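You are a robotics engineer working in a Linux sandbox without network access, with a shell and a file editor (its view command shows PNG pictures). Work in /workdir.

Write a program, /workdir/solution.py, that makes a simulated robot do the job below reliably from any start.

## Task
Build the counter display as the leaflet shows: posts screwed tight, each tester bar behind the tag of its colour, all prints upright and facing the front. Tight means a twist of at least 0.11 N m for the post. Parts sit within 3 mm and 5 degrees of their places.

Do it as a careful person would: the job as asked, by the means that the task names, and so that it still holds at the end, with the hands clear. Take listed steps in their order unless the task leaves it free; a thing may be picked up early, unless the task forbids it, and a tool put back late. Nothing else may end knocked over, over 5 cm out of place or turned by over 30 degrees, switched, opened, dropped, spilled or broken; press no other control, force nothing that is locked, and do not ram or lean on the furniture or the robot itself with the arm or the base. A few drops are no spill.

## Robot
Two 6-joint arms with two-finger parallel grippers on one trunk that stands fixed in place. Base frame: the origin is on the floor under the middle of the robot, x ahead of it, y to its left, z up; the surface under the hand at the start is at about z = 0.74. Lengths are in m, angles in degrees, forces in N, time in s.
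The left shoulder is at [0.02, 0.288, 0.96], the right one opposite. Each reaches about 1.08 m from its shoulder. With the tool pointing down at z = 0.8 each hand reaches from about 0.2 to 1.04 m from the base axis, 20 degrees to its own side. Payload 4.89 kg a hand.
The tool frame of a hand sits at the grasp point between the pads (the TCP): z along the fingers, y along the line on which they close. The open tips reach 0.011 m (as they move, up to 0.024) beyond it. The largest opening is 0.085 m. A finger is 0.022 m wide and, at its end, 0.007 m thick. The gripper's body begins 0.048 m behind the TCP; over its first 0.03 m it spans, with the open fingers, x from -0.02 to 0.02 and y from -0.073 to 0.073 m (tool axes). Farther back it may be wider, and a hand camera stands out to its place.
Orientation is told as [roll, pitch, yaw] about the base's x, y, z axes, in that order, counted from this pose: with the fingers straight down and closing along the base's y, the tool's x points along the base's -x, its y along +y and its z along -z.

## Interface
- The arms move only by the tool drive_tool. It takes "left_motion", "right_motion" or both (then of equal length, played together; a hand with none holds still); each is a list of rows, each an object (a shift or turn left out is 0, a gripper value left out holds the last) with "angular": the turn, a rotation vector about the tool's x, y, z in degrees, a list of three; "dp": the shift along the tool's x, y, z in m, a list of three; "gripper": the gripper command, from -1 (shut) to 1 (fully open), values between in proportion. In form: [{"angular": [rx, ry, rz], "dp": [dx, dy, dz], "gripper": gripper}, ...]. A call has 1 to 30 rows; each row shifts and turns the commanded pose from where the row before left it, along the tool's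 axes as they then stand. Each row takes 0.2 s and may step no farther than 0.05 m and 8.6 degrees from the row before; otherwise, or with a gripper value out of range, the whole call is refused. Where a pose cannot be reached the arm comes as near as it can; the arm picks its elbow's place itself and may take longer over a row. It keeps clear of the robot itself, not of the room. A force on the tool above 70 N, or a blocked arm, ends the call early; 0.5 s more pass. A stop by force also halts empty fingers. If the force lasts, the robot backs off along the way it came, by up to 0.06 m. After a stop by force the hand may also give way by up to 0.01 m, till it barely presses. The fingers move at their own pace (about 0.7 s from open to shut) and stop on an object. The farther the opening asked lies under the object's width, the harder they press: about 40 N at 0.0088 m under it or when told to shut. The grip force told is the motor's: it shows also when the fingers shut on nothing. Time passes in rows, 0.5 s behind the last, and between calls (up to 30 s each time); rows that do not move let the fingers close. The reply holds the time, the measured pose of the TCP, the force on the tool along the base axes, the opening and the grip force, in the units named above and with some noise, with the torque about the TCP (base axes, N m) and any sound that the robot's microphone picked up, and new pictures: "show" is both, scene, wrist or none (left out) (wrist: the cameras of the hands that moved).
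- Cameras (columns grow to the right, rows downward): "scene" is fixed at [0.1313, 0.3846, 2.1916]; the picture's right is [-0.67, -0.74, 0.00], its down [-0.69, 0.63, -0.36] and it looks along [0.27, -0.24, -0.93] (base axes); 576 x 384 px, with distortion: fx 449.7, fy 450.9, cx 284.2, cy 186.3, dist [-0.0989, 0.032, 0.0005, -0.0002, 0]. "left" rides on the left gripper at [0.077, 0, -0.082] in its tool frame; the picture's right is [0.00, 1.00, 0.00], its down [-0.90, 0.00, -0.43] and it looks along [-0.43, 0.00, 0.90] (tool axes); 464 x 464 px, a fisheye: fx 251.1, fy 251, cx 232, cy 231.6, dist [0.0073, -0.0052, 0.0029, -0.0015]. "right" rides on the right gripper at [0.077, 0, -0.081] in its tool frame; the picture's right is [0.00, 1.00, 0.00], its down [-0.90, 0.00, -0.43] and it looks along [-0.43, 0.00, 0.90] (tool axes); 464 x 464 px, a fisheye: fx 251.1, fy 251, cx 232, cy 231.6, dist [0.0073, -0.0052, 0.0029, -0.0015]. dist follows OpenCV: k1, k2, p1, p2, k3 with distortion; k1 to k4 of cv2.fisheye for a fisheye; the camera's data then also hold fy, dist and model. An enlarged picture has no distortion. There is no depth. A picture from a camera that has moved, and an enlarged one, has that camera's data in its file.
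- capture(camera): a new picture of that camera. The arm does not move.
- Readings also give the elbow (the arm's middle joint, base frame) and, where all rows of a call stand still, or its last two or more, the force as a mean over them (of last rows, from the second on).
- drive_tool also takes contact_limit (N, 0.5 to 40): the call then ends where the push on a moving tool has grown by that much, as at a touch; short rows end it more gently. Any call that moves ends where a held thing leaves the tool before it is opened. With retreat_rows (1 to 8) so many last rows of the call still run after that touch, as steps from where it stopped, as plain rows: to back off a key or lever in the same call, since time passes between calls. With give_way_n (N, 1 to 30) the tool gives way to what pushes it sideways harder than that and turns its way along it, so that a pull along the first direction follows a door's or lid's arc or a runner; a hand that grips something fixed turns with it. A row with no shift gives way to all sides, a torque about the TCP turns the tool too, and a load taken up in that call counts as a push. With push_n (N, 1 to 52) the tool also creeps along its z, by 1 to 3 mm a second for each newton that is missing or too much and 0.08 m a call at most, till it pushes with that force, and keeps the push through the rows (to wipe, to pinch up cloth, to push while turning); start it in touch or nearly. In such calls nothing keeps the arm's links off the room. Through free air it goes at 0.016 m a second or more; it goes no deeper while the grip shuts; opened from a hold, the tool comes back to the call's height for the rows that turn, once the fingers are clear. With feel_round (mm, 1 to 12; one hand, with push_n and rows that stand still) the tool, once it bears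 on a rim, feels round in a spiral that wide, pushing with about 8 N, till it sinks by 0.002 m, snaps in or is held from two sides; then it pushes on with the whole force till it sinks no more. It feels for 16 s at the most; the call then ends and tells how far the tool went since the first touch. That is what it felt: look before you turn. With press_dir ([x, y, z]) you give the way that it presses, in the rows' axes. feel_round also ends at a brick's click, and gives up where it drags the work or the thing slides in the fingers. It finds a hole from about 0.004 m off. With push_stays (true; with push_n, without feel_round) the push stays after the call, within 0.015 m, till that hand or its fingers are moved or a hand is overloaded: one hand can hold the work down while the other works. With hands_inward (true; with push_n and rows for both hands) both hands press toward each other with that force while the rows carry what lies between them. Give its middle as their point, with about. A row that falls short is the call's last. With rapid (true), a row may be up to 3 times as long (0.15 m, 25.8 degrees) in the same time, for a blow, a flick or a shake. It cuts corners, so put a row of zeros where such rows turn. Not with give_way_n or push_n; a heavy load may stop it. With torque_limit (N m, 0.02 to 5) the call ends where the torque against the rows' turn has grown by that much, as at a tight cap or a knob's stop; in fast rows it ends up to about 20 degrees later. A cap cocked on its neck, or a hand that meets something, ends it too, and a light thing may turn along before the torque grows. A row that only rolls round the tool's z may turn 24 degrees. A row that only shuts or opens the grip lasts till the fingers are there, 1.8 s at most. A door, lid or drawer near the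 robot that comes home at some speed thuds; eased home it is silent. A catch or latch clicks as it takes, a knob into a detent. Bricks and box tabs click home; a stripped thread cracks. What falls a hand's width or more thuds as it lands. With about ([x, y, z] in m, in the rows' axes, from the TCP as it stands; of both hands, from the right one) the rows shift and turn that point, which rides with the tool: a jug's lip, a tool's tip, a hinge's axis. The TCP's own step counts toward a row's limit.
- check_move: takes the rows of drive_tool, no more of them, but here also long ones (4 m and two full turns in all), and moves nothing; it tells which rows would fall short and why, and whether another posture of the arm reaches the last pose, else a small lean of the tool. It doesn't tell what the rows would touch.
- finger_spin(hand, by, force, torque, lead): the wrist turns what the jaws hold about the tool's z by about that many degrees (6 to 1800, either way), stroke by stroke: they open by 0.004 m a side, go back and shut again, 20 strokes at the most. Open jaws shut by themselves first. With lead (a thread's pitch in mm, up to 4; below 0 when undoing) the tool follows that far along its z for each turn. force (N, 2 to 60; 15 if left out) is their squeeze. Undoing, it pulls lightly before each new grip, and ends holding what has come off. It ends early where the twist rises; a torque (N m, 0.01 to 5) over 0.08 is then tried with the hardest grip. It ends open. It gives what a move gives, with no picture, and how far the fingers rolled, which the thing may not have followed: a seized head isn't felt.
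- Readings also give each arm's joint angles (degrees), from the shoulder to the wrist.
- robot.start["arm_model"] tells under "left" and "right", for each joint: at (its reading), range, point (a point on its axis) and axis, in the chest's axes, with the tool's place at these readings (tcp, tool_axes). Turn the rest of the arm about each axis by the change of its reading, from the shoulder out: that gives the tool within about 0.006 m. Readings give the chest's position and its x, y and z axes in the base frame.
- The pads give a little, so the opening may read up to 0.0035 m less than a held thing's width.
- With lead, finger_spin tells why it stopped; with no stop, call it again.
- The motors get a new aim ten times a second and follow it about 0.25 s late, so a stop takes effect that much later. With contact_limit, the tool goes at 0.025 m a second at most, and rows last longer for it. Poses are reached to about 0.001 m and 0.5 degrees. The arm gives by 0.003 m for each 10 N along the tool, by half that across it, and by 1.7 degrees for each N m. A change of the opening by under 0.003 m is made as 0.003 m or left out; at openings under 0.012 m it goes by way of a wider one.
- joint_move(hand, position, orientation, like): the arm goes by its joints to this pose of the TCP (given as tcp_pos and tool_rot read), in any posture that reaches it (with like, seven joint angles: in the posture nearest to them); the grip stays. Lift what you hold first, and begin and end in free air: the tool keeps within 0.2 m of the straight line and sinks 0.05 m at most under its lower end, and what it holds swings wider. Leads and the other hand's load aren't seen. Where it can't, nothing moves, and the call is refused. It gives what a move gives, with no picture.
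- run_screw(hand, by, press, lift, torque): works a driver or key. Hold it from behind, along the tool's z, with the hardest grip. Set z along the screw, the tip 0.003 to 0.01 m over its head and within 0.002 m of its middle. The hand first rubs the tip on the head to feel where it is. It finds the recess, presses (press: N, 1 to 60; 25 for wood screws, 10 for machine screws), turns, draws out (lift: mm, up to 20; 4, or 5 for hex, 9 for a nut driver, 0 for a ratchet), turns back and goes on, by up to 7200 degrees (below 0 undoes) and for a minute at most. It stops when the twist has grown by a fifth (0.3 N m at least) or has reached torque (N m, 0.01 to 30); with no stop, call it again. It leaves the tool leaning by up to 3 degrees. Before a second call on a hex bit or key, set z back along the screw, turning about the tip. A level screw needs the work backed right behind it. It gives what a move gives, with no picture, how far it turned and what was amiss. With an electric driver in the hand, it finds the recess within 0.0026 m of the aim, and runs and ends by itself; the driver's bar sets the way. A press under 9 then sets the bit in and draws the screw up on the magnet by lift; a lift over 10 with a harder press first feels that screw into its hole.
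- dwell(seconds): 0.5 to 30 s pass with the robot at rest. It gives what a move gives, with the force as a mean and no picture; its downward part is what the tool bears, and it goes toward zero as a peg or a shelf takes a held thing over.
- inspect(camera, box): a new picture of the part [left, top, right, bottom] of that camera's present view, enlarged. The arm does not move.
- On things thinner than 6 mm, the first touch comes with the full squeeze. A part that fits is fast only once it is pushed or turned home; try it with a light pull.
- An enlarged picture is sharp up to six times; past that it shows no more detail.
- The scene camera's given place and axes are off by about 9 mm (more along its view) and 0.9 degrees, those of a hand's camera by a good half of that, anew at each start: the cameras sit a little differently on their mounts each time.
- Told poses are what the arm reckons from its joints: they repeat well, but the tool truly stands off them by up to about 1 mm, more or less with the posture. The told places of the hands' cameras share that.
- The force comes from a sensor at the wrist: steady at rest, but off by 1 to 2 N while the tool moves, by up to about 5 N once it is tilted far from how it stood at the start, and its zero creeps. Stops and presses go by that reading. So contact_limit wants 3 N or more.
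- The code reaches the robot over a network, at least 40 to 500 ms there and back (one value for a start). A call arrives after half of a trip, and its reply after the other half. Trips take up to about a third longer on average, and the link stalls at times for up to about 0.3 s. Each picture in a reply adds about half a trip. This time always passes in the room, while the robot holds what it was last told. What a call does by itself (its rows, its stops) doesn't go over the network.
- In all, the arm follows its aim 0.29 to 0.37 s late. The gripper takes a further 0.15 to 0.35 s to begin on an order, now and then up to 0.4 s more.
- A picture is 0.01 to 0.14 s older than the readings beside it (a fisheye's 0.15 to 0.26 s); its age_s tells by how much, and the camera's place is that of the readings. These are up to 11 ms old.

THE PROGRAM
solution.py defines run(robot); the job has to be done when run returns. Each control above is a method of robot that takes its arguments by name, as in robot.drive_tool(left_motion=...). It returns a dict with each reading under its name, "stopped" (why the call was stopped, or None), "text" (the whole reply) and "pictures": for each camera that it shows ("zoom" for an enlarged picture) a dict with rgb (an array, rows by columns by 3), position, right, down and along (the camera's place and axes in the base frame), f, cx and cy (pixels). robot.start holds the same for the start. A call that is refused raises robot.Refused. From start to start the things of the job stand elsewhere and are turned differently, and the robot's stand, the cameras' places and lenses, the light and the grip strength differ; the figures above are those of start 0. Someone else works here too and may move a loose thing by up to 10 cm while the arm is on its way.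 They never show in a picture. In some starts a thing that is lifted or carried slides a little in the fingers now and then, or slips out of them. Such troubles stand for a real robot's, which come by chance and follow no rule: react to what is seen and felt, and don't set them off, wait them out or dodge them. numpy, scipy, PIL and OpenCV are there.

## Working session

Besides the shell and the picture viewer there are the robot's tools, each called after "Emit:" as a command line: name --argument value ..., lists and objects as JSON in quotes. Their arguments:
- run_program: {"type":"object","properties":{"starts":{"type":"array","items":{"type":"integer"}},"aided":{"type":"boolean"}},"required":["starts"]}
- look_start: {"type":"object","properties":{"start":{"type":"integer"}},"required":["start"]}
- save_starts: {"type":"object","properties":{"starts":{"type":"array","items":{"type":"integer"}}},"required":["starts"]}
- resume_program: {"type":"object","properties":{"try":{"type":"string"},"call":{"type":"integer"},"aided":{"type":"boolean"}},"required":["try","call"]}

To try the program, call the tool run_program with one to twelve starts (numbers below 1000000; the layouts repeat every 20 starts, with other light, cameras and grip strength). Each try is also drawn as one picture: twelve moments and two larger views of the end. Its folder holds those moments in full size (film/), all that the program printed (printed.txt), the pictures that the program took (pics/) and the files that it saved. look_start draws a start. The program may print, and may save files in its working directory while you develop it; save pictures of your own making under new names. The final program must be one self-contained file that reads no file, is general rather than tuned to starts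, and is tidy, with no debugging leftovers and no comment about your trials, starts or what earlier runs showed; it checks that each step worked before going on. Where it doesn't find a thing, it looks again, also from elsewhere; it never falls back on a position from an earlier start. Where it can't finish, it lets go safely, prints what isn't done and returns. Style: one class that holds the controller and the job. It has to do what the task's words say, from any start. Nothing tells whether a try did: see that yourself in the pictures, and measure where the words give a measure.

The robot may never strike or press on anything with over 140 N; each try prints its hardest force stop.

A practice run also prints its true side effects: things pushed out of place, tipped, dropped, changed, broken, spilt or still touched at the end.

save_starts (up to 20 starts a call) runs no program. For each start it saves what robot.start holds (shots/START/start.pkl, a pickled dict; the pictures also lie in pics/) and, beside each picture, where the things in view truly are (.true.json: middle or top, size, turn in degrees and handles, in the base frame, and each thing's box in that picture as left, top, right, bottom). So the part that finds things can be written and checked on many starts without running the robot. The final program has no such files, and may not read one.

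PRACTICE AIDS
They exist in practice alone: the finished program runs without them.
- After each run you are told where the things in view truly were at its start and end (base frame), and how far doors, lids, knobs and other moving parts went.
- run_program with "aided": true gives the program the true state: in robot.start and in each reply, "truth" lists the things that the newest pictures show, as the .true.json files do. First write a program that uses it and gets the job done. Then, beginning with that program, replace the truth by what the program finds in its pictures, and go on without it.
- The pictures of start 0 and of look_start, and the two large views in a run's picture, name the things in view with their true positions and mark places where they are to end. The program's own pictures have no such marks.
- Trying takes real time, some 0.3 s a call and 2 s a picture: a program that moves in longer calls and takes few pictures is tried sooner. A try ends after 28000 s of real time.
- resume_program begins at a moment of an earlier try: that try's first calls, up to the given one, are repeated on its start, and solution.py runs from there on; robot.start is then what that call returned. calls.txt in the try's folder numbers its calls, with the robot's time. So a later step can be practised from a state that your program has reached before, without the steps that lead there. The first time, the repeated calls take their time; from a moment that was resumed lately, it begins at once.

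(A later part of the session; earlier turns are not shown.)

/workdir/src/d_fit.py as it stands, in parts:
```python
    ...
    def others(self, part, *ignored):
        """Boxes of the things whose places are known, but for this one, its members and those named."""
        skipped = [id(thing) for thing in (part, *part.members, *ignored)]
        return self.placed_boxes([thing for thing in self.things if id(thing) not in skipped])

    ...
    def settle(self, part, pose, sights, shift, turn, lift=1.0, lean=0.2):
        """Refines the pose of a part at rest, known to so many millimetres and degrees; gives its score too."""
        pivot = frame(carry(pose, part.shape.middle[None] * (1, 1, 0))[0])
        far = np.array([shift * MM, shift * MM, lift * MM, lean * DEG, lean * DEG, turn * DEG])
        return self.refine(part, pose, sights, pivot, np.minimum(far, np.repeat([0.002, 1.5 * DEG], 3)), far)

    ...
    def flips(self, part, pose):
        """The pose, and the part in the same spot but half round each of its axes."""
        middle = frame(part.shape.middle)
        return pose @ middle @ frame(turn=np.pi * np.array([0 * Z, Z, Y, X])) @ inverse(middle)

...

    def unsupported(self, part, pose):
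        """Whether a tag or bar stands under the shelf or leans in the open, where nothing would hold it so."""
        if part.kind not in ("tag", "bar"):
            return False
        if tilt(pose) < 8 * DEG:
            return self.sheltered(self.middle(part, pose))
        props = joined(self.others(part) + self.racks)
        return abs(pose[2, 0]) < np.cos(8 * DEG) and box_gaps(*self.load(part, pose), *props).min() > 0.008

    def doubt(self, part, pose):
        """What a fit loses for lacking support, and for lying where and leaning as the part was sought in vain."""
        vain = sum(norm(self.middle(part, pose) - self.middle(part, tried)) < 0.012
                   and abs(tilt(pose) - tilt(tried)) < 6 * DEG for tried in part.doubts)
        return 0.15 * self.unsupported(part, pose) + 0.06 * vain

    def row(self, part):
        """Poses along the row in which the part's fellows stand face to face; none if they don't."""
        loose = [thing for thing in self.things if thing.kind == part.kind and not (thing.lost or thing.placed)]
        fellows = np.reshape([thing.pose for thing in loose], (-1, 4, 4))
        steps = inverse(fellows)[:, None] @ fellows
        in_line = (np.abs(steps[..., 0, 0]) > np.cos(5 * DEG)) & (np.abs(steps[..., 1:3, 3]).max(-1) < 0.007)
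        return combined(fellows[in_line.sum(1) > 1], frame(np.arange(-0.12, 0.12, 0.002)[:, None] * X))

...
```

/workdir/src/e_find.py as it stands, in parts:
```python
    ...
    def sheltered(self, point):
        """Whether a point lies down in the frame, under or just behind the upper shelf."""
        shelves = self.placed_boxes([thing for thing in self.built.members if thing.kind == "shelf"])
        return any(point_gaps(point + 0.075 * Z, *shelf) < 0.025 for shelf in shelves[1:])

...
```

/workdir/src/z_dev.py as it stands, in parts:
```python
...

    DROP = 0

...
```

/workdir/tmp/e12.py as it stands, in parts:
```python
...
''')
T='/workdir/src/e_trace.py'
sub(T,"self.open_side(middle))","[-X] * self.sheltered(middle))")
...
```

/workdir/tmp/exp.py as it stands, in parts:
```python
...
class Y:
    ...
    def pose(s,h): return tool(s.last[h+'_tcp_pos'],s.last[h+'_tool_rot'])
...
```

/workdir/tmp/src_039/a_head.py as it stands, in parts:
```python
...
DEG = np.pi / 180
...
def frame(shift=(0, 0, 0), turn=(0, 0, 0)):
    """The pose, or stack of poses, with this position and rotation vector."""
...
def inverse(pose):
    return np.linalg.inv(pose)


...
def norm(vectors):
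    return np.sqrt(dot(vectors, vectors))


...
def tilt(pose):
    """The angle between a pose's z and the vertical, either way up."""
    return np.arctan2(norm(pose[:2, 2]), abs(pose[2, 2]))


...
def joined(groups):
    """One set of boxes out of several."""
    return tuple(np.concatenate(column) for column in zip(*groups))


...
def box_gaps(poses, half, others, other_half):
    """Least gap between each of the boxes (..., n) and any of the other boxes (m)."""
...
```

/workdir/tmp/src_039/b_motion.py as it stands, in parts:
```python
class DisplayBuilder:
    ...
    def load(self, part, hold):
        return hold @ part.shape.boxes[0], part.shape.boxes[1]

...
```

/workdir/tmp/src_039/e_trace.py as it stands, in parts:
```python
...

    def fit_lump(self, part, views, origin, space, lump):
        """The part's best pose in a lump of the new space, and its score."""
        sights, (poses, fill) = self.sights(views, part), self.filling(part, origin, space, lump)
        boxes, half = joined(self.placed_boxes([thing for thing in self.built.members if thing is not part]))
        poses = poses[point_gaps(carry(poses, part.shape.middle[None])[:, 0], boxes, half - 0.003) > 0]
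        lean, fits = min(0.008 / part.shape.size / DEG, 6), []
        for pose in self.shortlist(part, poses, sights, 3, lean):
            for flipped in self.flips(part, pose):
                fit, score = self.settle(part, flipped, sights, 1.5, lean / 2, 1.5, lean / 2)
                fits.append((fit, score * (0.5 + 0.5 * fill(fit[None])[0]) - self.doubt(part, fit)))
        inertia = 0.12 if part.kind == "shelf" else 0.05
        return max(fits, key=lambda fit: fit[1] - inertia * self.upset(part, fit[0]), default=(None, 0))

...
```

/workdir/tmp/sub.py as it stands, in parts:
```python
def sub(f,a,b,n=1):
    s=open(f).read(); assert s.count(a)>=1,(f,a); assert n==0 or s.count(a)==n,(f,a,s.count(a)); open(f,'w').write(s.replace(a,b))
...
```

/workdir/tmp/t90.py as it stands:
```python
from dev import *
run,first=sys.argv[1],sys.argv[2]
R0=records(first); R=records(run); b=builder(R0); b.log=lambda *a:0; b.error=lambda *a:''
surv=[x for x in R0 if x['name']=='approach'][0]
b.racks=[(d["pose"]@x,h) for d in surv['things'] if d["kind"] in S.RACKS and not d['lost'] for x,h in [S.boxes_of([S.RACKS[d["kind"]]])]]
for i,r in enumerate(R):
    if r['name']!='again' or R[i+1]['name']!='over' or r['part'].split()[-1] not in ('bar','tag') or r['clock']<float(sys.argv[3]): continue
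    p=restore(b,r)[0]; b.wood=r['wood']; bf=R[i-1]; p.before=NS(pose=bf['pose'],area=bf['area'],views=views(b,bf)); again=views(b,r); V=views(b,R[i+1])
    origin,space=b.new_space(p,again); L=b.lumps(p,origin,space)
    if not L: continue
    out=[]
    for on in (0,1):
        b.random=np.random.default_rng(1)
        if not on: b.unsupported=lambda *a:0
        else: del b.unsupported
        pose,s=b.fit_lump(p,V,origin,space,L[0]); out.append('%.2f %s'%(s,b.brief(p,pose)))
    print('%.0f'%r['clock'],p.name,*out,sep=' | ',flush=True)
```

View /workdir/tmp/a.png

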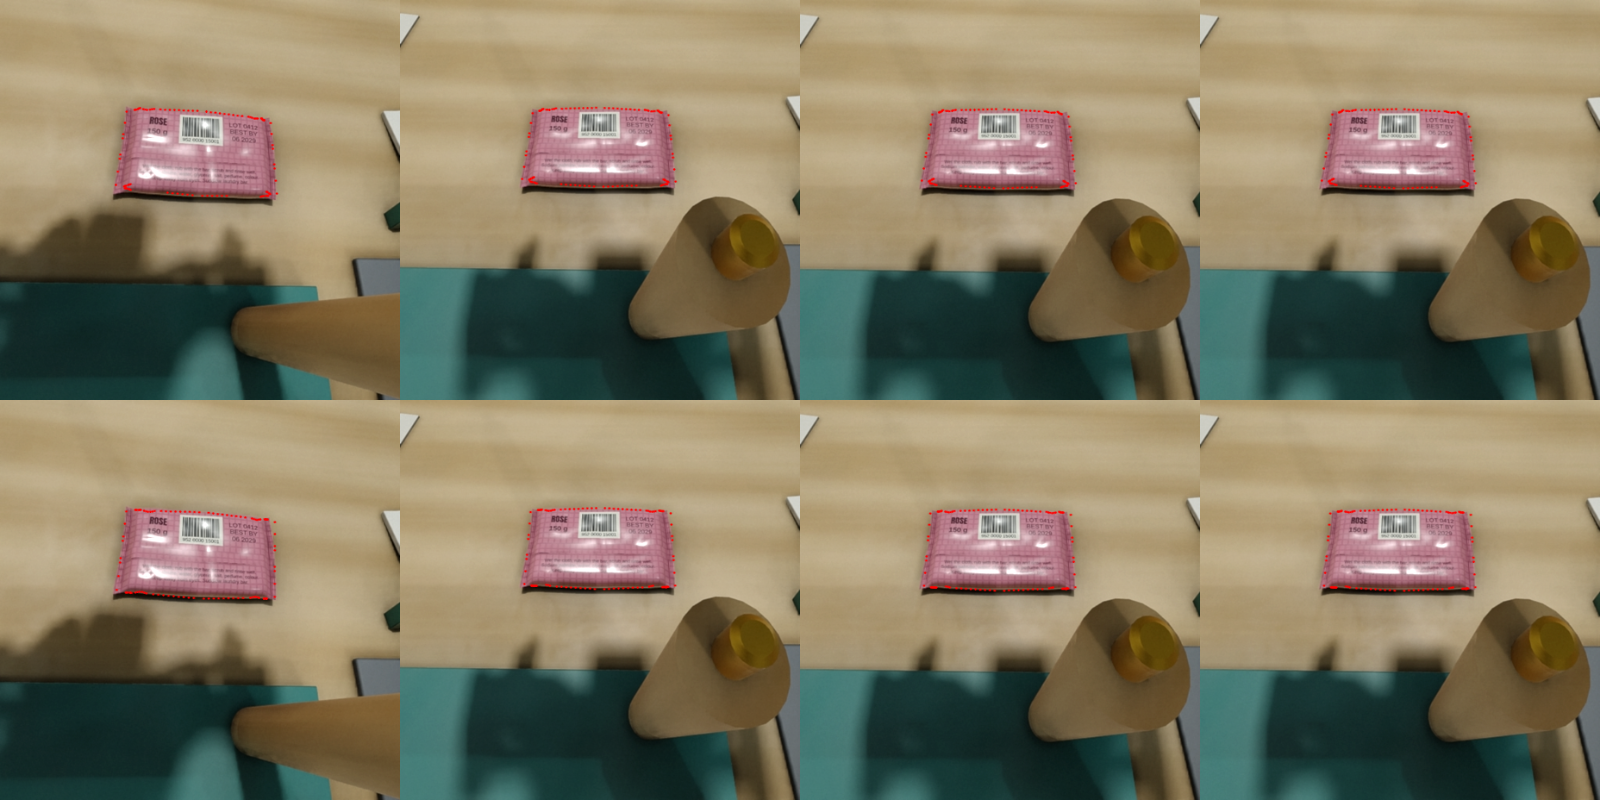

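```bash
cd /workdir/tmp; export OMP_NUM_THREADS=1 OPENBLAS_NUM_THREADS=1; cat > e15.py <<'EOF'
from sub import *
s=open(D).read()
a=s.index('    def unsupported('); b=s.index('    def row(')
s=s[:a]+'''    def doubt(self, part, pose):
        """What a fit loses for standing where nothing would hold it up, or for lying as it was sought in vain."""
        middle = self.middle(part, pose)
        unlikely = part.kind in ("tag", "bar") and tilt(pose) < 8 * DEG and self.sheltered(middle)
        return 0.2 * unlikely + 0.06 * sum(norm(middle - self.middle(part, vain)) < 0.012
                                           and abs(tilt(pose) - tilt(vain)) < 6 * DEG for vain in part.doubts)

'''+s[b:]
open(D,'w').write(s)
T='/workdir/src/e_trace.py'
sub(T,'''    def fit_lump(self''','''    def levelled(self, part, pose):
        """The pose, laid flat if it has a tag or bar lying aslant in the open, where nothing would prop it up."""
        face, middle = pose[:3, 0] * np.sign(pose[2, 0]), frame(self.middle(part, pose))
        gap = box_gaps(*self.load(part, pose), *joined(self.others(part) + self.racks)).min()
        if part.kind not in ("tag", "bar") or face[2] < 0.8 or gap < 0.008:
            return pose
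        return middle @ frame(turn=np.cross(face, Z)) @ inverse(middle) @ pose

    def fit_lump(self''')
sub(T,"for flipped in self.flips(part, pose):\n                fit, score = self.settle(part, flipped, sights, 1.5, lean / 2","for flipped in self.flips(part, self.levelled(part, pose)):\n                fit, score = self.settle(part, flipped, sights, 1.5, lean / 2")
EOF
python e15.py; sed -i 's/b.unsupported=lambda \*a:0/b.levelled=lambda p,x:x/; s/del b.unsupported/del b.levelled/' t90.py; python t90.py 041_start248 038_start248 1800
```

```text
1844 | rose bar | 0.52 [884.6   4.8 751. ] [  -0.5 -108.7   -0.3] | 0.44 [886.5   5.7 750.7] [ -1.5 -89.6  -0.1]
1934 | rose bar | 0.51 [880.6   2.8 755.3] [   8.4 -106.8  -11.1] | 0.37 [884.3   4.8 754. ] [-0.3 91.3  1.3]
2007 | rose bar | 0.51 [884.7   6.  751.4] [  -5.9 -107.8    3.8] | 0.46 [884.9   6.1 752.2] [ -4.2 -96.7   1.6]
2093 | rose bar | 0.47 [878.8   1.6 761.2] [  12.6 -107.5  -14.2] | 0.35 [884.    9.5 754.5] [ 125.9   -6.5 -126.2]
```

```bash
cd /workdir; sed -i 's/^    DROP = 0$/    DROP = 1/' src/z_dev.py; python tmp/make.py; grep -n "DROP = " solution.py
```

```text
2034 lines
1980:    DROP = 1
```

Emit:
run_program --starts '[261,266,274]'

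```text
start 261: the program ran to its end; ended at 3483 s after 1102 calls; force stops 0; side effects: none; picture: runs/042_start261/film.png
truly, at the start (base frame, m): stepped cheek middle [0.506, 0.425, 0.801], turned -84.0 degrees; stepped cheek middle [0.512, 0.379, 0.801], turned -84.0 degrees; display shelf middle [0.488, 0.586, 0.757], turned 6.0 degrees; tester soap bar middle [0.449, -0.125, 0.78], turned -90.0 degrees; scent tag middle [0.561, -0.226, 0.763], turned -90.0 degrees; tester soap bar middle [0.561, -0.125, 0.78], turned -90.0 degrees; scent tag middle [0.449, -0.226, 0.763], turned -90.0 degrees; display shelf middle [0.498, 0.499, 0.757], turned 6.0 degrees; tester soap bar middle [0.505, -0.125, 0.78], turned -90.0 degrees; scent tag middle [0.393, -0.226, 0.763], turned -90.0 degrees; tester soap bar middle [0.393, -0.125, 0.78], turned -90.0 degrees; scent tag middle [0.505, -0.226, 0.763], turned -90.0 degrees; header sign middle [0.71, -0.148, 0.791], turned -133.0 degrees; post middle [0.408, -0.293, 0.851], turned 90.0 degrees; post middle [0.488, -0.293, 0.851], turned 90.0 degrees; display leaflet middle [0.847, 0.432, 0.873], turned -97.0 degrees
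truly, at the end (base frame, m): stepped cheek middle [0.522, -0.007, 0.797], turned -90.0 degrees; stepped cheek middle [0.524, 0.265, 0.797], turned -90.0 degrees; display shelf middle [0.559, 0.129, 0.843], turned -90.0 degrees; tester soap bar middle [0.497, 0.191, 0.81], turned -90.0 degrees; scent tag middle [0.466, 0.192, 0.794], turned -90.0 degrees; tester soap bar middle [0.498, 0.064, 0.81], turned -90.0 degrees; scent tag middle [0.466, 0.064, 0.794], turned -90.0 degrees; display shelf middle [0.486, 0.128, 0.783], turned -90.0 degrees; tester soap bar middle [0.563, 0.189, 0.876], turned -92.0 degrees; scent tag middle [0.539, 0.193, 0.854], turned -90.0 degrees; tester soap bar middle [0.57, 0.064, 0.87], turned -90.0 degrees; scent tag middle [0.539, 0.064, 0.854], turned -90.0 degrees; header sign middle [0.641, 0.133, 0.763], turned -90.0 degrees; post middle [0.626, 0.018, 0.861], turned 90.0 degrees; post middle [0.627, 0.238, 0.861], turned 156.0 degrees; shelf board middle [0.499, 0.493, 0.75], turned -84.0 degrees
Stopped: no hand could take the header where it lay. Not done: header
cpu 421 mem 644 pecks 32  TROUBLE the shelf doesn't sit in its place  TROUBLE dropped on purpose  TROUBLE dropped on purpose  TROUBLE dropped on purpose  TROUBLE dropped on purpose  TROUBLE dropped on purpose

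start 266: the program ran to its end; ended at 3060 s after 1024 calls; force stops 0; side effects: none; picture: runs/042_start266/film.png
truly, at the start (base frame, m): stepped cheek middle [0.569, 0.344, 0.801], turned -83.0 degrees; stepped cheek middle [0.575, 0.297, 0.801], turned -83.0 degrees; display shelf middle [0.548, 0.505, 0.757], turned 7.0 degrees; tester soap bar middle [0.502, -0.167, 0.78], turned -91.0 degrees; scent tag middle [0.613, -0.269, 0.763], turned -91.0 degrees; tester soap bar middle [0.614, -0.168, 0.78], turned -91.0 degrees; scent tag middle [0.501, -0.268, 0.763], turned -91.0 degrees; display shelf middle [0.559, 0.418, 0.757], turned 7.0 degrees; tester soap bar middle [0.558, -0.168, 0.78], turned -91.0 degrees; scent tag middle [0.445, -0.268, 0.763], turned -91.0 degrees; tester soap bar middle [0.446, -0.167, 0.78], turned -91.0 degrees; scent tag middle [0.557, -0.269, 0.763], turned -91.0 degrees; header sign middle [0.773, -0.176, 0.791], turned -155.0 degrees; post middle [0.46, -0.335, 0.851], turned 89.0 degrees; post middle [0.54, -0.336, 0.851], turned 89.0 degrees; display base middle [0.593, 0.08, 0.756], turned -90.0 degrees
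truly, at the end (base frame, m): stepped cheek middle [0.57, -0.056, 0.797], turned -90.0 degrees; stepped cheek middle [0.571, 0.216, 0.797], turned -90.0 degrees; display shelf middle [0.607, 0.081, 0.843], turned -90.0 degrees; tester soap bar middle [0.545, 0.144, 0.81], turned -90.0 degrees; scent tag middle [0.514, 0.145, 0.794], turned -91.0 degrees; tester soap bar middle [0.544, 0.017, 0.81], turned -90.0 degrees; scent tag middle [0.513, 0.016, 0.794], turned -90.0 degrees; display shelf middle [0.533, 0.081, 0.783], turned -90.0 degrees; tester soap bar middle [0.618, 0.143, 0.87], turned -90.0 degrees; scent tag middle [0.587, 0.146, 0.854], turned -90.0 degrees; tester soap bar middle [0.616, 0.016, 0.87], turned -90.0 degrees; scent tag middle [0.586, 0.017, 0.854], turned -90.0 degrees; header sign middle [0.751, 0.283, 0.753], turned 102.0 degrees; post middle [0.675, -0.03, 0.861], turned 151.0 degrees; post middle [0.675, 0.19, 0.861], turned 93.0 degrees; shelf board middle [0.56, 0.412, 0.75], turned -83.0 degrees
Stopped: no hand could take the header where it lay. Not done: header
cpu 429 mem 656 pecks 20  TROUBLE dropped on purpose  TROUBLE dropped on purpose  !stop right stopped in row 6 (right hand): the held thing left the tool; [0.125 0.36 0.05] [-0. -0.001 0.005] [0.4437, -0.2681, 0.8825] [0.2, 0.0, 89.7]  TROUBLE the charcoal tag has left the fingers  TROUBLE dropped on purpose  TROUBLE dropped on purpose

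start 274: the program ran to its end; ended at 3707 s after 1219 calls; force stops 0; side effects: show bar rose was dropped, not set down; show header was dropped, not set down; show bar charcoal was dropped, not set down; picture: runs/042_start274/film.png
truly, at the start (base frame, m): stepped cheek middle [0.608, 0.377, 0.801], turned -90.0 degrees; stepped cheek middle [0.608, 0.33, 0.801], turned -90.0 degrees; display shelf middle [0.639, 0.57, 0.757], turned 10.0 degrees; tester soap bar middle [0.549, -0.125, 0.78], turned -90.0 degrees; scent tag middle [0.661, -0.226, 0.763], turned -90.0 degrees; tester soap bar middle [0.661, -0.125, 0.78], turned -90.0 degrees; scent tag middle [0.549, -0.226, 0.763], turned -90.0 degrees; display shelf middle [0.608, 0.451, 0.757], turned 0.0 degrees; tester soap bar middle [0.605, -0.125, 0.78], turned -90.0 degrees; scent tag middle [0.493, -0.226, 0.763], turned -90.0 degrees; tester soap bar middle [0.493, -0.125, 0.78], turned -90.0 degrees; scent tag middle [0.605, -0.226, 0.763], turned -90.0 degrees; header sign middle [0.792, -0.189, 0.792], turned -55.0 degrees; post middle [0.508, -0.293, 0.851], turned 90.0 degrees; post middle [0.588, -0.293, 0.851], turned 90.0 degrees; display base middle [0.643, 0.13, 0.756], turned -90.0 degrees
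truly, at the end (base frame, m): stepped cheek middle [0.622, -0.005, 0.797], turned -90.0 degrees; stepped cheek middle [0.622, 0.267, 0.797], turned -90.0 degrees; display shelf middle [0.658, 0.131, 0.843], turned -90.0 degrees; tester soap bar middle [0.595, 0.198, 0.817], turned -90.0 degrees; scent tag middle [0.564, 0.194, 0.794], turned -89.0 degrees; tester soap bar middle [0.596, 0.066, 0.81], turned -90.0 degrees; scent tag middle [0.564, 0.067, 0.794], turned -90.0 degrees; display shelf middle [0.584, 0.13, 0.783], turned -90.0 degrees; tester soap bar middle [0.67, 0.196, 0.87], turned -90.0 degrees; scent tag middle [0.639, 0.195, 0.854], turned -90.0 degrees; tester soap bar middle [0.67, 0.067, 0.87], turned -90.0 degrees; scent tag middle [0.639, 0.067, 0.854], turned -90.0 degrees; header sign middle [0.742, 0.127, 0.762], turned -90.0 degrees; post middle [0.725, 0.021, 0.861], turned 100.0 degrees; post middle [0.725, 0.241, 0.861], turned 87.0 degrees; shelf board middle [0.608, 0.445, 0.75], turned -90.0 degrees
Stopped: no hand could take the header where it lay. Not done: header
cpu 511 mem 673 pecks 28  TROUBLE dropped on purpose  !stop right stopped in row 14 (right hand): the held thing left the tool [0.067 0.142 -0.183] [-0.361 -0.253 0.903] [0.4979, 0.0534, 1.0338] [22.1, -11.2, 35.3]  TROUBLE the mint tag has left the fingers  TROUBLE dropped on purpose  TROUBLE the rose tag doesn't sit in its place  TROUBLE dropped on purpose
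```

```bash
cd /workdir; for f in runs/042_*/log.txt; do echo $f; grep -E "==|DROP|TROUBLE|DRAG|GIVEN|ROOM|trace|!!|ASIDE" $f | cut -c1-130 | awk '/== mint tag/{p=1} p' | grep -v "on purpose\|==" ; done
```

```text
runs/042_start261/log.txt
1117  DROP mint tag [476.9 144.2 876.4] [0.2 -0.1 -0.5]
1174  trace mint tag 0.66 803 [490.8 146. 795.3] [-2.8 -89.9 -3.8] 
1323  DROP rose tag [464.4 65.5 839.2] [-0.1 -0.1 0.]
1385  trace rose tag 0.72 621 [474.5 67.2 795.1] [-10.7 -90.4 -10.3] 
1520  DROP charcoal tag [496.3 71.6 895.8] [-0.4 -0. -0.4]
1577  trace charcoal tag 0.58 262 [495.4 72.4 793.7] [-0.7 0.1 -0.2] 
1676  DROP oat tag [537.2 65.2 898.1] [0. -0. -0.6]
1735  trace oat tag 0.64 163 [538.3 65. 854.6] [1.7 -1.5 -0.7] 
1895  DROP mint bar [495.9 194.3 930.3] [-0.2 -0.1 -0.6]
1945  trace mint bar 0.62 4393 [497.2 192.3 810.5] [-0.6 2.2 -0.6] 
2057  DROP rose bar [517.6 1.4 932.1] [-0.2 -0.1 0.1]
2105  trace rose bar 0.53 6635 [420.5 -21. 764.7] [11.9 -104.6 20.9] 
2260  DROP charcoal bar [545. 78.4 949.8] [0.2 -0.1 -0.]
2313  trace charcoal bar 0.58 3569 [624.8 74.1 787.2] [0.5 0.1 -24.8] 
2374  TROUBLE the charcoal bar doesn't sit in its place
2554  DROP oat bar [569.8 63.9 963.5] [0.2 -0.2 -0.]
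2622  trace oat bar 0.50 2697 [571. 65.4 876.5] [-5.7 2.2 0.6] 
2730  DROP header [580.6 131.3 1056.5] [-0.1 0.1 -0.4]
2791  trace header 0.53 20069 [641.2 130.2 761.2] [1.4 101.7 -1.4] 
2791  DRAG header left [-11. 11. 0.] [0. 0. -1.]
2827  TROUBLE no hand could take the header where it lay
2893  trace header 0.49 19489 [636.9 134.4 761.1] [-0.4 100.2 -1.4] 
2893  DRAG header right [111. -46. 0.] [0. 0. -1.]
2948  TROUBLE no hand could take the header where it lay
3007  trace header 0.54 21352 [644.8 130.5 760.6] [0.1 104.7 -0.8] 
3007  DRAG header left [-6. -14. -0.] [0. 0. -1.]
3040  TROUBLE no hand could take the header where it lay
3106  trace header 0.56 20901 [643.6 125.3 760.1] [0.7 103.6 -0.] 
3106  DRAG header left [-6. 14. 0.] [0. 0. -1.]
3144  TROUBLE no hand could take the header where it lay
3212  trace header 0.54 20676 [641.3 134.6 760.] [-0.3 102. -1.4] 
3212  DRAG header left [-6. -14. -0.] [0. 0. -1.]
3247  TROUBLE no hand could take the header where it lay
3313  trace header 0.42 19687 [637.6 125.7 753.] [0.5 88.5 -0.4] 
3313  DRAG header right [85. -85. 0.] [-0.26 0. -0.97]
3370  TROUBLE no hand could take the header where it lay
3434  trace header 0.58 20379 [643.1 125. 760.7] [1.3 102.4 -0.5] 
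3434  DRAG header left [-6. 14. 0.] [0. 0. -1.]
3472  TROUBLE no hand could take the header where it lay
runs/042_start266/log.txt
 912  DROP mint tag [549.3 -7.5 909.1] [0.1 -0.1 -0.2]
 958  trace mint tag 0.62 488 [550. -6.6 796.3] [0.5 -0.8 -0.7] 
1058  DROP rose tag [511.9 -38. 855.6] [-0. 0.4 -0.3]
1106  trace rose tag 0.74 579 [518.6 -39.4 798.4] [-0.7 -90.5 1.1] 
1246  TROUBLE the charcoal tag has left the fingers
1286  trace charcoal tag 0.45 190 [456.7 -269.3 763.7] [-0.8 -90.1 -0.8] 
1412  DROP oat tag [585.3 -7.3 911.5] [0.4 -0.1 -0.1]
1464  trace oat tag 0.70 779 [602. -5.4 855.4] [2.2 -89.3 5.1] 
1665  DROP mint bar [546.6 143.7 876.3] [0.2 0. -0.3]
1726  trace mint bar 0.51 4963 [546.4 143.8 810.9] [-0.4 -2. -1.] 
1826  DROP rose bar [570.7 -50.4 932.5] [0.2 -0.1 -0.6]
1874  trace rose bar 0.51 7646 [544.9 -51.1 805.2] [5.1 88.3 -2.9] 
2018  DROP charcoal bar [611.8 108.6 930.1] [0.2 -0. 0.]
2074  trace charcoal bar 0.46 7474 [611.9 109. 883.] [-0.2 0.6 0.1] 
2170  DROP oat bar [611. 8.1 957.9] [-0.4 0.2 -0.6]
2225  trace oat bar 0.47 2660 [634. 10.8 864.6] [0.4 74.4 -2.] 
2225  DRAG oat bar left [27. 65. 0.] [0. 0. -1.]
2263  TROUBLE no hand could take the oat bar where it lay
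2316  trace oat bar 0.42 756 [674.3 9.7 788.4] [48.2 173.3 -2.5] 
2316  DRAG oat bar left [10. 23. 0.] [0. 0. -1.]
2356  TROUBLE no hand could take the oat bar where it lay
2410  trace oat bar 0.39 1018 [684. 32. 787.9] [48.8 173. -2.8] 
2551  DROP header [679.6 -12.6 1049.5] [-0.4 0.8 -23.4]
2599  trace header 0.73 15385 [764.5 262.5 752.3] [134.6 -11.2 109.6] 
2599  TROUBLE no hand can get at the header
2668  trace header 0.65 14792 [764.4 262.3 752.1] [134.3 -11.5 110.2] 
2668  TROUBLE no hand can get at the header
2735  trace header 0.61 14888 [764.2 262.5 752.7] [135. -11. 108.9] 
2735  TROUBLE no hand can get at the header
2800  trace header 0.55 14842 [764.5 262.4 751.8] [134.8 -11.3 109.6] 
2800  TROUBLE no hand can get at the header
2866  trace header 0.49 14838 [764.2 262.6 753.] [135.2 -10.9 108.5] 
2866  TROUBLE no hand can get at the header
2943  trace header 0.41 14836 [765.2 262.6 751.3] [134. -10.9 110.1] 
2943  TROUBLE no hand can get at the header
3014  trace header 0.53 15241 [761.8 263. 753.4] [125.4 -13.1 116.6] 
3014  DRAG header left [-70. 0. 0.] [0.5 -0.5 -0.71]
3055  TROUBLE no hand could take the header where it lay
runs/042_start274/log.txt
 975  DROP mint tag [573.4 162.9 868.8] [0.2 0.1 -0.]
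1025  trace mint tag 0.69 922 [574.7 162.2 793.9] [2.8 -89.9 2.4] 
1090  TROUBLE the mint tag has left the fingers
1135  trace mint tag 0.56 536 [468.5 91.1 762.4] [59.6 83. 83.4] 
1287  DROP rose tag [560.1 -6.8 855.2] [0.4 0.1 0.]
1334  trace rose tag 0.47 515 [558.3 -61.4 772.9] [-81.4 -40.2 18.] 
1423  TROUBLE the rose tag doesn't sit in its place
1572  DROP charcoal tag [636.5 195.2 884.2] [0.3 0.5 0.1]
1630  trace charcoal tag 0.48 65 [638.3 194.9 854.4] [2.2 -4.6 0.4] 
1739  DROP oat tag [637.5 67.9 915.9] [-0.1 0.3 0.3]
1798  trace oat tag 0.63 525 [649.9 53. 854.5] [65.3 72.6 -64.5] 
1989  DROP mint bar [583.5 116. 908.9] [0.3 0.2 0.4]
2040  trace mint bar 0.60 5997 [583.2 115.4 823.1] [-0.7 0.2 -1.] 
2171  DROP rose bar [621.4 -10.2 930.5] [-0.1 0.2 0.2]
2219  trace rose bar 0.51 9505 [593.1 -10.7 804.5] [-7.3 90.6 7.4] 
2479  DROP charcoal bar [650. 106.8 931.9] [0.2 -0.4 0.]
2533  trace charcoal bar 0.36 5068 [727. 108.8 770.3] [5. -84. 2.7] 
2533  DRAG charcoal bar left [45. 0. 0.] [0. 0. -1.]
2574  TROUBLE no hand could take the charcoal bar where it lay
2616  trace charcoal bar 0.39 6526 [761.4 109.3 753.5] [-1.9 -85.6 1.2] 
2657  TROUBLE the jaws didn't close on the charcoal bar
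2710  trace charcoal bar 0.45 4848 [758.3 110.1 770.9] [-0.3 -176.2 -1.2] 
2815  DROP oat bar [654.4 51.2 953.6] [0.2 -0.2 -0.1]
2870  trace oat bar 0.53 3829 [656.7 51.6 881.5] [-0.2 -0.3 -0.2] 
2973  DROP header [681.1 131.6 1058.] [0.2 0.1 0.2]
3028  trace header 0.43 8489 [714.8 135.5 765.4] [-1. 95.7 0.2] 
3028  DRAG header left [23. -10. 0.] [0. 0. -1.]
3067  TROUBLE no hand could take the header where it lay
3127  trace header 0.45 9983 [722.8 132.4 762.8] [-0.6 97.3 -0.6] 
3127  DRAG header left [11. 11. 0.] [-0.18 0.18 -0.97]
3168  TROUBLE no hand could take the header where it lay
3230  trace header 0.39 9963 [722.1 132.7 763.1] [-2.2 90.8 -2.4] 
3230  DRAG header right [85. -85. 0.] [0. 0. -1.]
3276  TROUBLE no hand could take the header where it lay
3328  trace header 0.38 9655 [722.9 131.9 762.5] [-0.5 96.4 -0.3] 
3328  DRAG header left [11. 11. 0.] [0. 0. -1.]
3368  TROUBLE no hand could take the header where it lay
3431  trace header 0.38 9766 [723.6 133.4 762.9] [-0.6 96.8 -0.4] 
3431  DRAG header left [11. 11. 0.] [0. 0. -1.]
3468  TROUBLE no hand could take the header where it lay
3535  trace header 0.42 12729 [733.6 135.3 761.4] [-3.6 97.9 2.1] 
3535  DRAG header left [0. 25. 0.] [0. 0. -1.]
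3578  TROUBLE no hand could take the header where it lay
3644  trace header 0.41 13000 [733.2 135.2 759.] [-3.2 95.7 2.7] 
3644  DRAG header right [-0. -120. -0.] [-0.35 0.35 -0.87]
3699  TROUBLE no hand could take the header where it lay
```

```bash
cd /workdir; awk '$1>=2255 && $1<=2740' runs/042_start261/log.txt | cut -c1-120 | grep -v "follow shelf\|unmoved"; echo; awk '$1>=1985 && $1<=2180' runs/042_start274/log.txt | cut -c1-120 | grep -v "follow shelf\|unmoved"; grep "seated mint bar" runs/042_start274/log.txt
```

```text
2260  DROP charcoal bar [545. 78.4 949.8] [0.2 -0.1 -0.]
2264  TROUBLE dropped on purpose
2313  trace charcoal bar 0.58 3569 [624.8 74.1 787.2] [0.5 0.1 -24.8] 
2313  print charcoal bar [-0.06 -0.21 -0.15 -0.49]
2313  plan charcoal bar left cost 2.0 width 0.021 along [0. -0.26 -0.97] [0. 6. 75.]
2338  follow charcoal bar 0.64 [-0.5 -0.2 0.9] [-1.2 -0. 0.4] 
2344  shut left 0.0208 27.1 [-0.8, -0.2, -0.7]
2351  hold charcoal bar 0.49 [0.1 0.6 0.2] [-0.2 0.1 -0.4] 
2361  peck [0. 0.] [-0.2 0.5 -0.9] [0.7, -0.4, -0.5]
2374  seated charcoal bar 0.40 0.22 [-0.9 -3.1 3.6] [6.4 -0. 2.1] 
2374  print charcoal bar [-0.06 -0.78 0. -0.81]
2374  TROUBLE the charcoal bar doesn't sit in its place
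2374  plan charcoal bar left cost 11.0 width 0.021 along [0. 0. 1.] [0. -0. -7.]
2384  follow charcoal bar 0.62 [-0.4 -0.3 -1.2] [-0.7 0.1 -0.] 
2391  shut left 0.0208 26.5 [-0.7, -0.1, 0.4]
2393  hold charcoal bar 0.43 [-0.1 0.3 -0.6] [-0.1 0.4 0.2] 
2400  hold charcoal bar 0.54 [0.2 1.1 1.4] [0.2 0.2 0.4] 
2416  shut right 0.0211 27.1 [2.1, 0.4, 0.4]
2420  !swerve left 0.025
2438  hold charcoal bar 0.24 [-0.3 2.1 0.6] [-0.4 0.4 0.4] 
2442  hold charcoal bar 0.25 [0. 1. -0.5] [-0.2 0.4 0.1] 
2451  peck [0. 0.] [0.6 0. 7.2] [1.9, 1.2, 0.0]
2453  push [1.1 -0.1 3.4] [2.4, 2.2, 1.5]
2459  peck [-0.2 0.] [0.2 -0.1 3.6] [2.7, 2.5, 0.9]
2461  push [0.4 -0.1 3.6] [1.8, 2.1, 1.3]
2467  peck [-0.6 0.] [-0.3 -0.7 3.5] [1.9, 1.5, 1.5]
2469  push [-0.5 -0.8 3.3] [1.2, 1.9, 0.8]
2475  peck [-0.4 1.2] [-0.2 0.3 3.3] [2.5, 2.2, 0.9]
2477  push [-0.2 0.4 3.2] [2.0, 1.8, 1.5]
2491  seated charcoal bar 0.33 0.38 [0.4 1.2 5.5] [-6.1 0.1 -0.1] 
2497  seated charcoal bar 0.37 0.38 [-2.3 -0.9 12.6] [0.3 -0.6 0.3] 
2503  seated charcoal bar 0.42 0.33 [-1.7 -2.9 11.3] [-0.1 -0.2 -2.4] 
2503  print charcoal bar [0.81 -1.63 -0.87 -1.57]
2503 == oat bar
2522  plan oat bar left cost 0.0 width 0.021 along [0. -0. -1.] [0. 0. 68.]
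2539  follow oat bar 0.49 [0.1 1.7 0.2] [0.2 -0.1 0.3] 
2546  shut left 0.0208 26.9 [-0.4, -0.5, -0.7]
2554  DROP oat bar [569.8 63.9 963.5] [0.2 -0.2 -0.]
2557  TROUBLE dropped on purpose
2622  trace oat bar 0.50 2697 [571. 65.4 876.5] [-5.7 2.2 0.6] 
2622  print oat bar [-0. -0.3 -0.3 -0.3]
2622  plan oat bar right cost 0.0 width 0.021 along [0. -0. -1.] [0. 0. 68.]
2649  follow oat bar 0.62 [-0.4 -0.7 0.5] [-0.5 0.4 0.3] 
2657  shut right 0.0211 26.3 [2.2, 0.5, 2.1]
2662  hold oat bar 0.59 [-0.7 -0. 1.1] [-0.2 -1.1 0.2] 
2671  peck [0. 0.] [-0.1 0. 0.] [2.1, 1.2, 1.9]
2682  seated oat bar 0.42 0.24 [1.8 -0.3 12.3] [0.5 0.4 0.1] 
2682  print oat bar [0.49 -0.85 -1.23 -0.87]
2682 == header
2701  plan header right cost 0.1 width 0.006 along [0. -0. -1.] [0. 0. 86.]
2712  follow header 0.68 [-0.6 -0.1 0.] [-0.3 -0.4 -0.1] 
2720  shut right 0.0059 26.0 [1.3, 0.5, 2.0]
2730  DROP header [580.6 131.3 1056.5] [-0.1 0.1 -0.4]
2734  TROUBLE dropped on purpose

1989  DROP mint bar [583.5 116. 908.9] [0.3 0.2 0.4]
1992  TROUBLE dropped on purpose
2040  trace mint bar 0.60 5997 [583.2 115.4 823.1] [-0.7 0.2 -1.] 
2040  print mint bar [0.44 -1.06 -1.04 -0.72]
2040  plan mint bar left cost 0.5 width 0.021 along [0. -0. -1.] [0. 0. 72.]
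2066  follow mint bar 0.54 [-0. 0.7 -0.] [0.5 0.1 0.4] 
2072  shut left 0.0213 29.1 [0.6, 1.3, 1.7]
2077  hold mint bar 0.30 [1.8 -3.2 -1.3] [-0.6 -0.2 0.1] 
2081  hold mint bar 0.30 [0.1 -0. -0.5] [-0.1 -0.1 -0.] 
2088  peck [0. 0.] [-0.3 0.4 7.9] [0.3, 0.6, -0.1]
2090  push [0. 0.2 3.1] [0.3, 0.9, 2.1]
2101  seated mint bar 0.23 0.26 [-0.4 2.8 10.8] [0. -0.1 0.] 
2107  seated mint bar 0.34 0.47 [-0.1 -0.3 6.9] [6.3 -0.5 -0.3] 
2113  seated mint bar 0.52 0.34 [-1.4 6.2 4.1] [-5.8 -1.7 -2.1] 
2113  print mint bar [0.08 -1.97 -2.23 -1.59]
2113 == rose bar
2141  plan rose bar left cost 0.5 width 0.021 along [0. -0. -1.] [0. 0. 72.]
2158  follow rose bar 0.57 [-0.4 0.6 -1.3] [-0. 0.2 0.4] 
2164  shut left 0.0209 28.9 [0.6, 0.7, 2.1]
2171  DROP rose bar [621.4 -10.2 930.5] [-0.1 0.2 0.2]
2174  TROUBLE dropped on purpose
2101  seated mint bar 0.23 0.26 [-0.4 2.8 10.8] [0. -0.1 0.] 
2107  seated mint bar 0.34 0.47 [-0.1 -0.3 6.9] [6.3 -0.5 -0.3] 
2113  seated mint bar 0.52 0.34 [-1.4 6.2 4.1] [-5.8 -1.7 -2.1] 
```

```bash
cd /workdir; python - <<'EOF'
import cv2,glob,numpy as np
ims=[cv2.imread(f'runs/042_start{s}/film.png')[600:,:640] for s in (261,274)]
cv2.imwrite('tmp/a.png',np.hstack(ims))
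EOF
```

```text
(no output)
```

View /workdir/tmp/a.png

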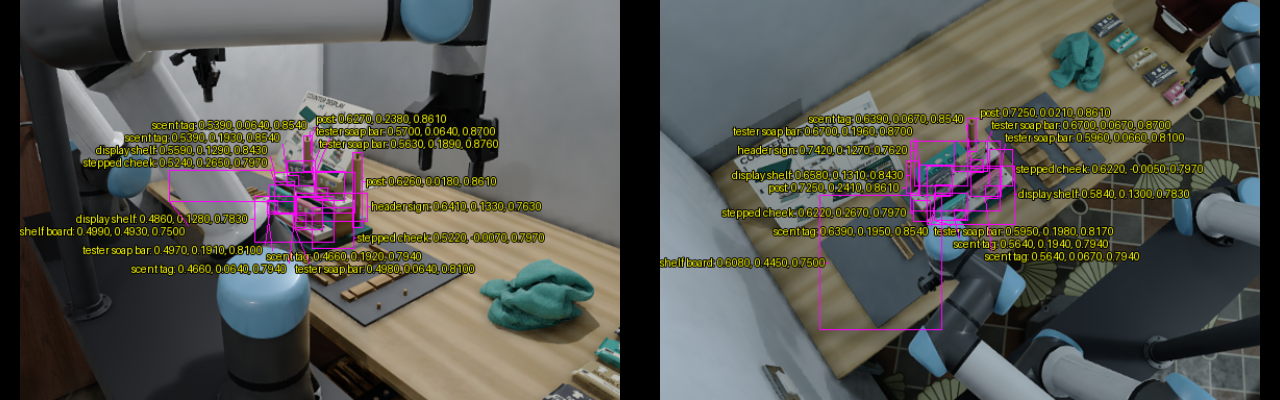

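```bash
cd /workdir; ls src tmp | head -150; wc -l src/*; cat src/z_dev.py
```

```text
src:
a_head.py
b_motion.py
c_vision.py
collect.py
d_fit.py
e_find.py
e_trace.py
f_grasp.py
g_job.py
y_tail.py
z_dev.py

tmp:
017_start28.pkl
017_start32.pkl
017_start36.pkl
a.png
b.png
c.png
d.png
dev.py
dig.py
e1.py
e10.py
e11.py
e12.py
e13.py
e14.py
e15.py
e2.py
e3.py
e4.py
e5.py
e6.py
e7.py
e8.py
e9.py
early
exp.py
exp_tail.py
geo.pkl
grip.pkl
h1.pkl
h2.pkl
hov
lay.py
left.png
lg
lib.py
m1.py
m2.py
m3.py
m4.py
m5.py
m6.py
m7.py
m8.py
m9.py
m_left.png
m_right.png
m_scene0.png
m_scene1.png
m_scene2.png
make.py
meas.py
mkcal.py
mkhov.py
mkres.py
mock.py
mont.py
mount0.pkl
o0.txt
o1.txt
o2.txt
pecks.py
right.png
sec.py
src_028
src_029
src_030
src_032
src_035
src_038
src_039
stats.py
sub.py
t1.py
t10.py
t11.py
t12.py
t13.py
t14.py
t15.py
t16.py
t17.py
t18.py
t19.py
t2.py
t20.py
t21.py
t22.py
t23.py
t24.py
t25.py
t26.py
t27.py
t28.py
t29.py
t3.py
t30.py
t31.py
t32.py
t33.py
t34.py
t35.py
t36.py
t37.py
t38.py
t39.py
t4.py
t40.py
t41.py
t42.py
t43.py
t44.py
t45.py
t46.py
t47.py
t48.py
t49.py
t5.py
t50.py
t51.py
t52.py
t53.py
t54.py
t55.py
t56.py
t57.py
t58.py
t59.py
t6.py
t60.py
t61.py
t62.py
t63.py
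t64.py
t65.py
t66.py
   471 src/a_head.py
   235 src/b_motion.py
    85 src/c_vision.py
    16 src/collect.py
   349 src/d_fit.py
   163 src/e_find.py
   149 src/e_trace.py
   284 src/f_grasp.py
   234 src/g_job.py
     4 src/y_tail.py
    60 src/z_dev.py
  2050 total
#DEV{
    def log(self, *args):
        np.set_printoptions(suppress=True)
        import re
        text = re.sub(r" +", " ", " ".join(map(str, args))).replace("[ ", "[").replace(" ]", "]")
        self.lines = getattr(self, "lines", []) + [text]
        with open("log.txt", "a") as f:
            print("%4.0f" % self.state["clock"], text, file=f)

    DROP = 1

    def sabotage(self, hand, part, turn):
        if getattr(part, "dropped", False) or part.kind not in ("tag", "bar", "header") or np.random.default_rng().random() >= self.DROP:
            return
        part.dropped, self.troubles = True, 0
        goal = self.hover(part) @ turn @ inverse(part.hold)
        way = self.route(hand, self.tool(hand), goal, self.width(hand), self.surroundings(hand), self.load(part, part.hold))
        if way:
            way = np.concatenate([between(a, b, np.linspace(0, 1, 2 + int(np.linalg.norm(a[:3, 3] - b[:3, 3]) / 0.02))[1:]) for a, b in zip([self.tool(hand)] + way, way)])
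            self.drive(hand, *way[:np.random.default_rng().integers(int(0.62 * len(way)), len(way) + 1)])
            self.log("  DROP", part.name, self.brief(part, part.pose))
            self.held[hand], part.lost = None, True
            self.shaken |= np.linalg.norm((self.middle(part) - self.base.pose[:3, 3])[:2]) < 0.22 and (part.kind == "header" or part.name == "oat tag")
            self.grip(hand, self.width(hand) + 0.004)
            self.grip(hand, 0)
            raise RuntimeError("dropped on purpose")

    def finish(self):
        import time
        import resource
        print("cpu %.0f mem %.0f pecks %d" % (time.process_time(), resource.getrusage(0).ru_maxrss / 1e3, sum("peck" in l for l in self.lines)), *[l for l in self.lines if "TROUBLE" in l or "!stop" in l][:6])

    def truth(self, kind):
        names = dict(base="display base", cheek="stepped cheek", post="post", shelf="display shelf", tag="scent tag", bar="tester soap bar", header="header sign")
        return [t for t in self.robot.truth if t["name"] == names[kind]]

    def error(self, part, pose):
        T = self.truth(part.kind)
        if not T:
            return ""
        m = self.middle(part, pose)
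        t = min(T, key=lambda t: np.linalg.norm(t["centre"] - m))
        return "| err %s y%s t%s" % (((m - t["centre"]) / MM).round(1), t["yaw"], t["tilt"])

    def brief(self, part, pose):
        if pose is None:
            return ""
        return "%s %s" % ((self.middle(part, pose) / MM).round(1), Rotation.from_matrix(pose[:3, :3]).as_rotvec(degrees=True).round(1))

    def change(self, part, a, b):
        return "%s %s" % (((self.middle(part, b) - self.middle(part, a)) / MM).round(1), np.degrees(difference(a, b)[1]).round(1))

    def keep(self, name, views, **more):
        import pickle
        data = [dict(hand=v.hand, picture=v.raw, tool=v.tool, width=v.width) for v in views]
        with open("keep.pkl", "ab") as f:
            pickle.dump(dict(name=name, clock=self.state["clock"], views=data, mount=dict(self.mount), wood=dict(self.wood), table=self.table,
                             things=[dict(kind=t.kind, colour=t.colour, pose=t.pose, hold=t.hold, placed=t.placed, lost=t.lost) for t in self.things],
                             truth=self.robot.truth, **more), f)
#DEV}
```

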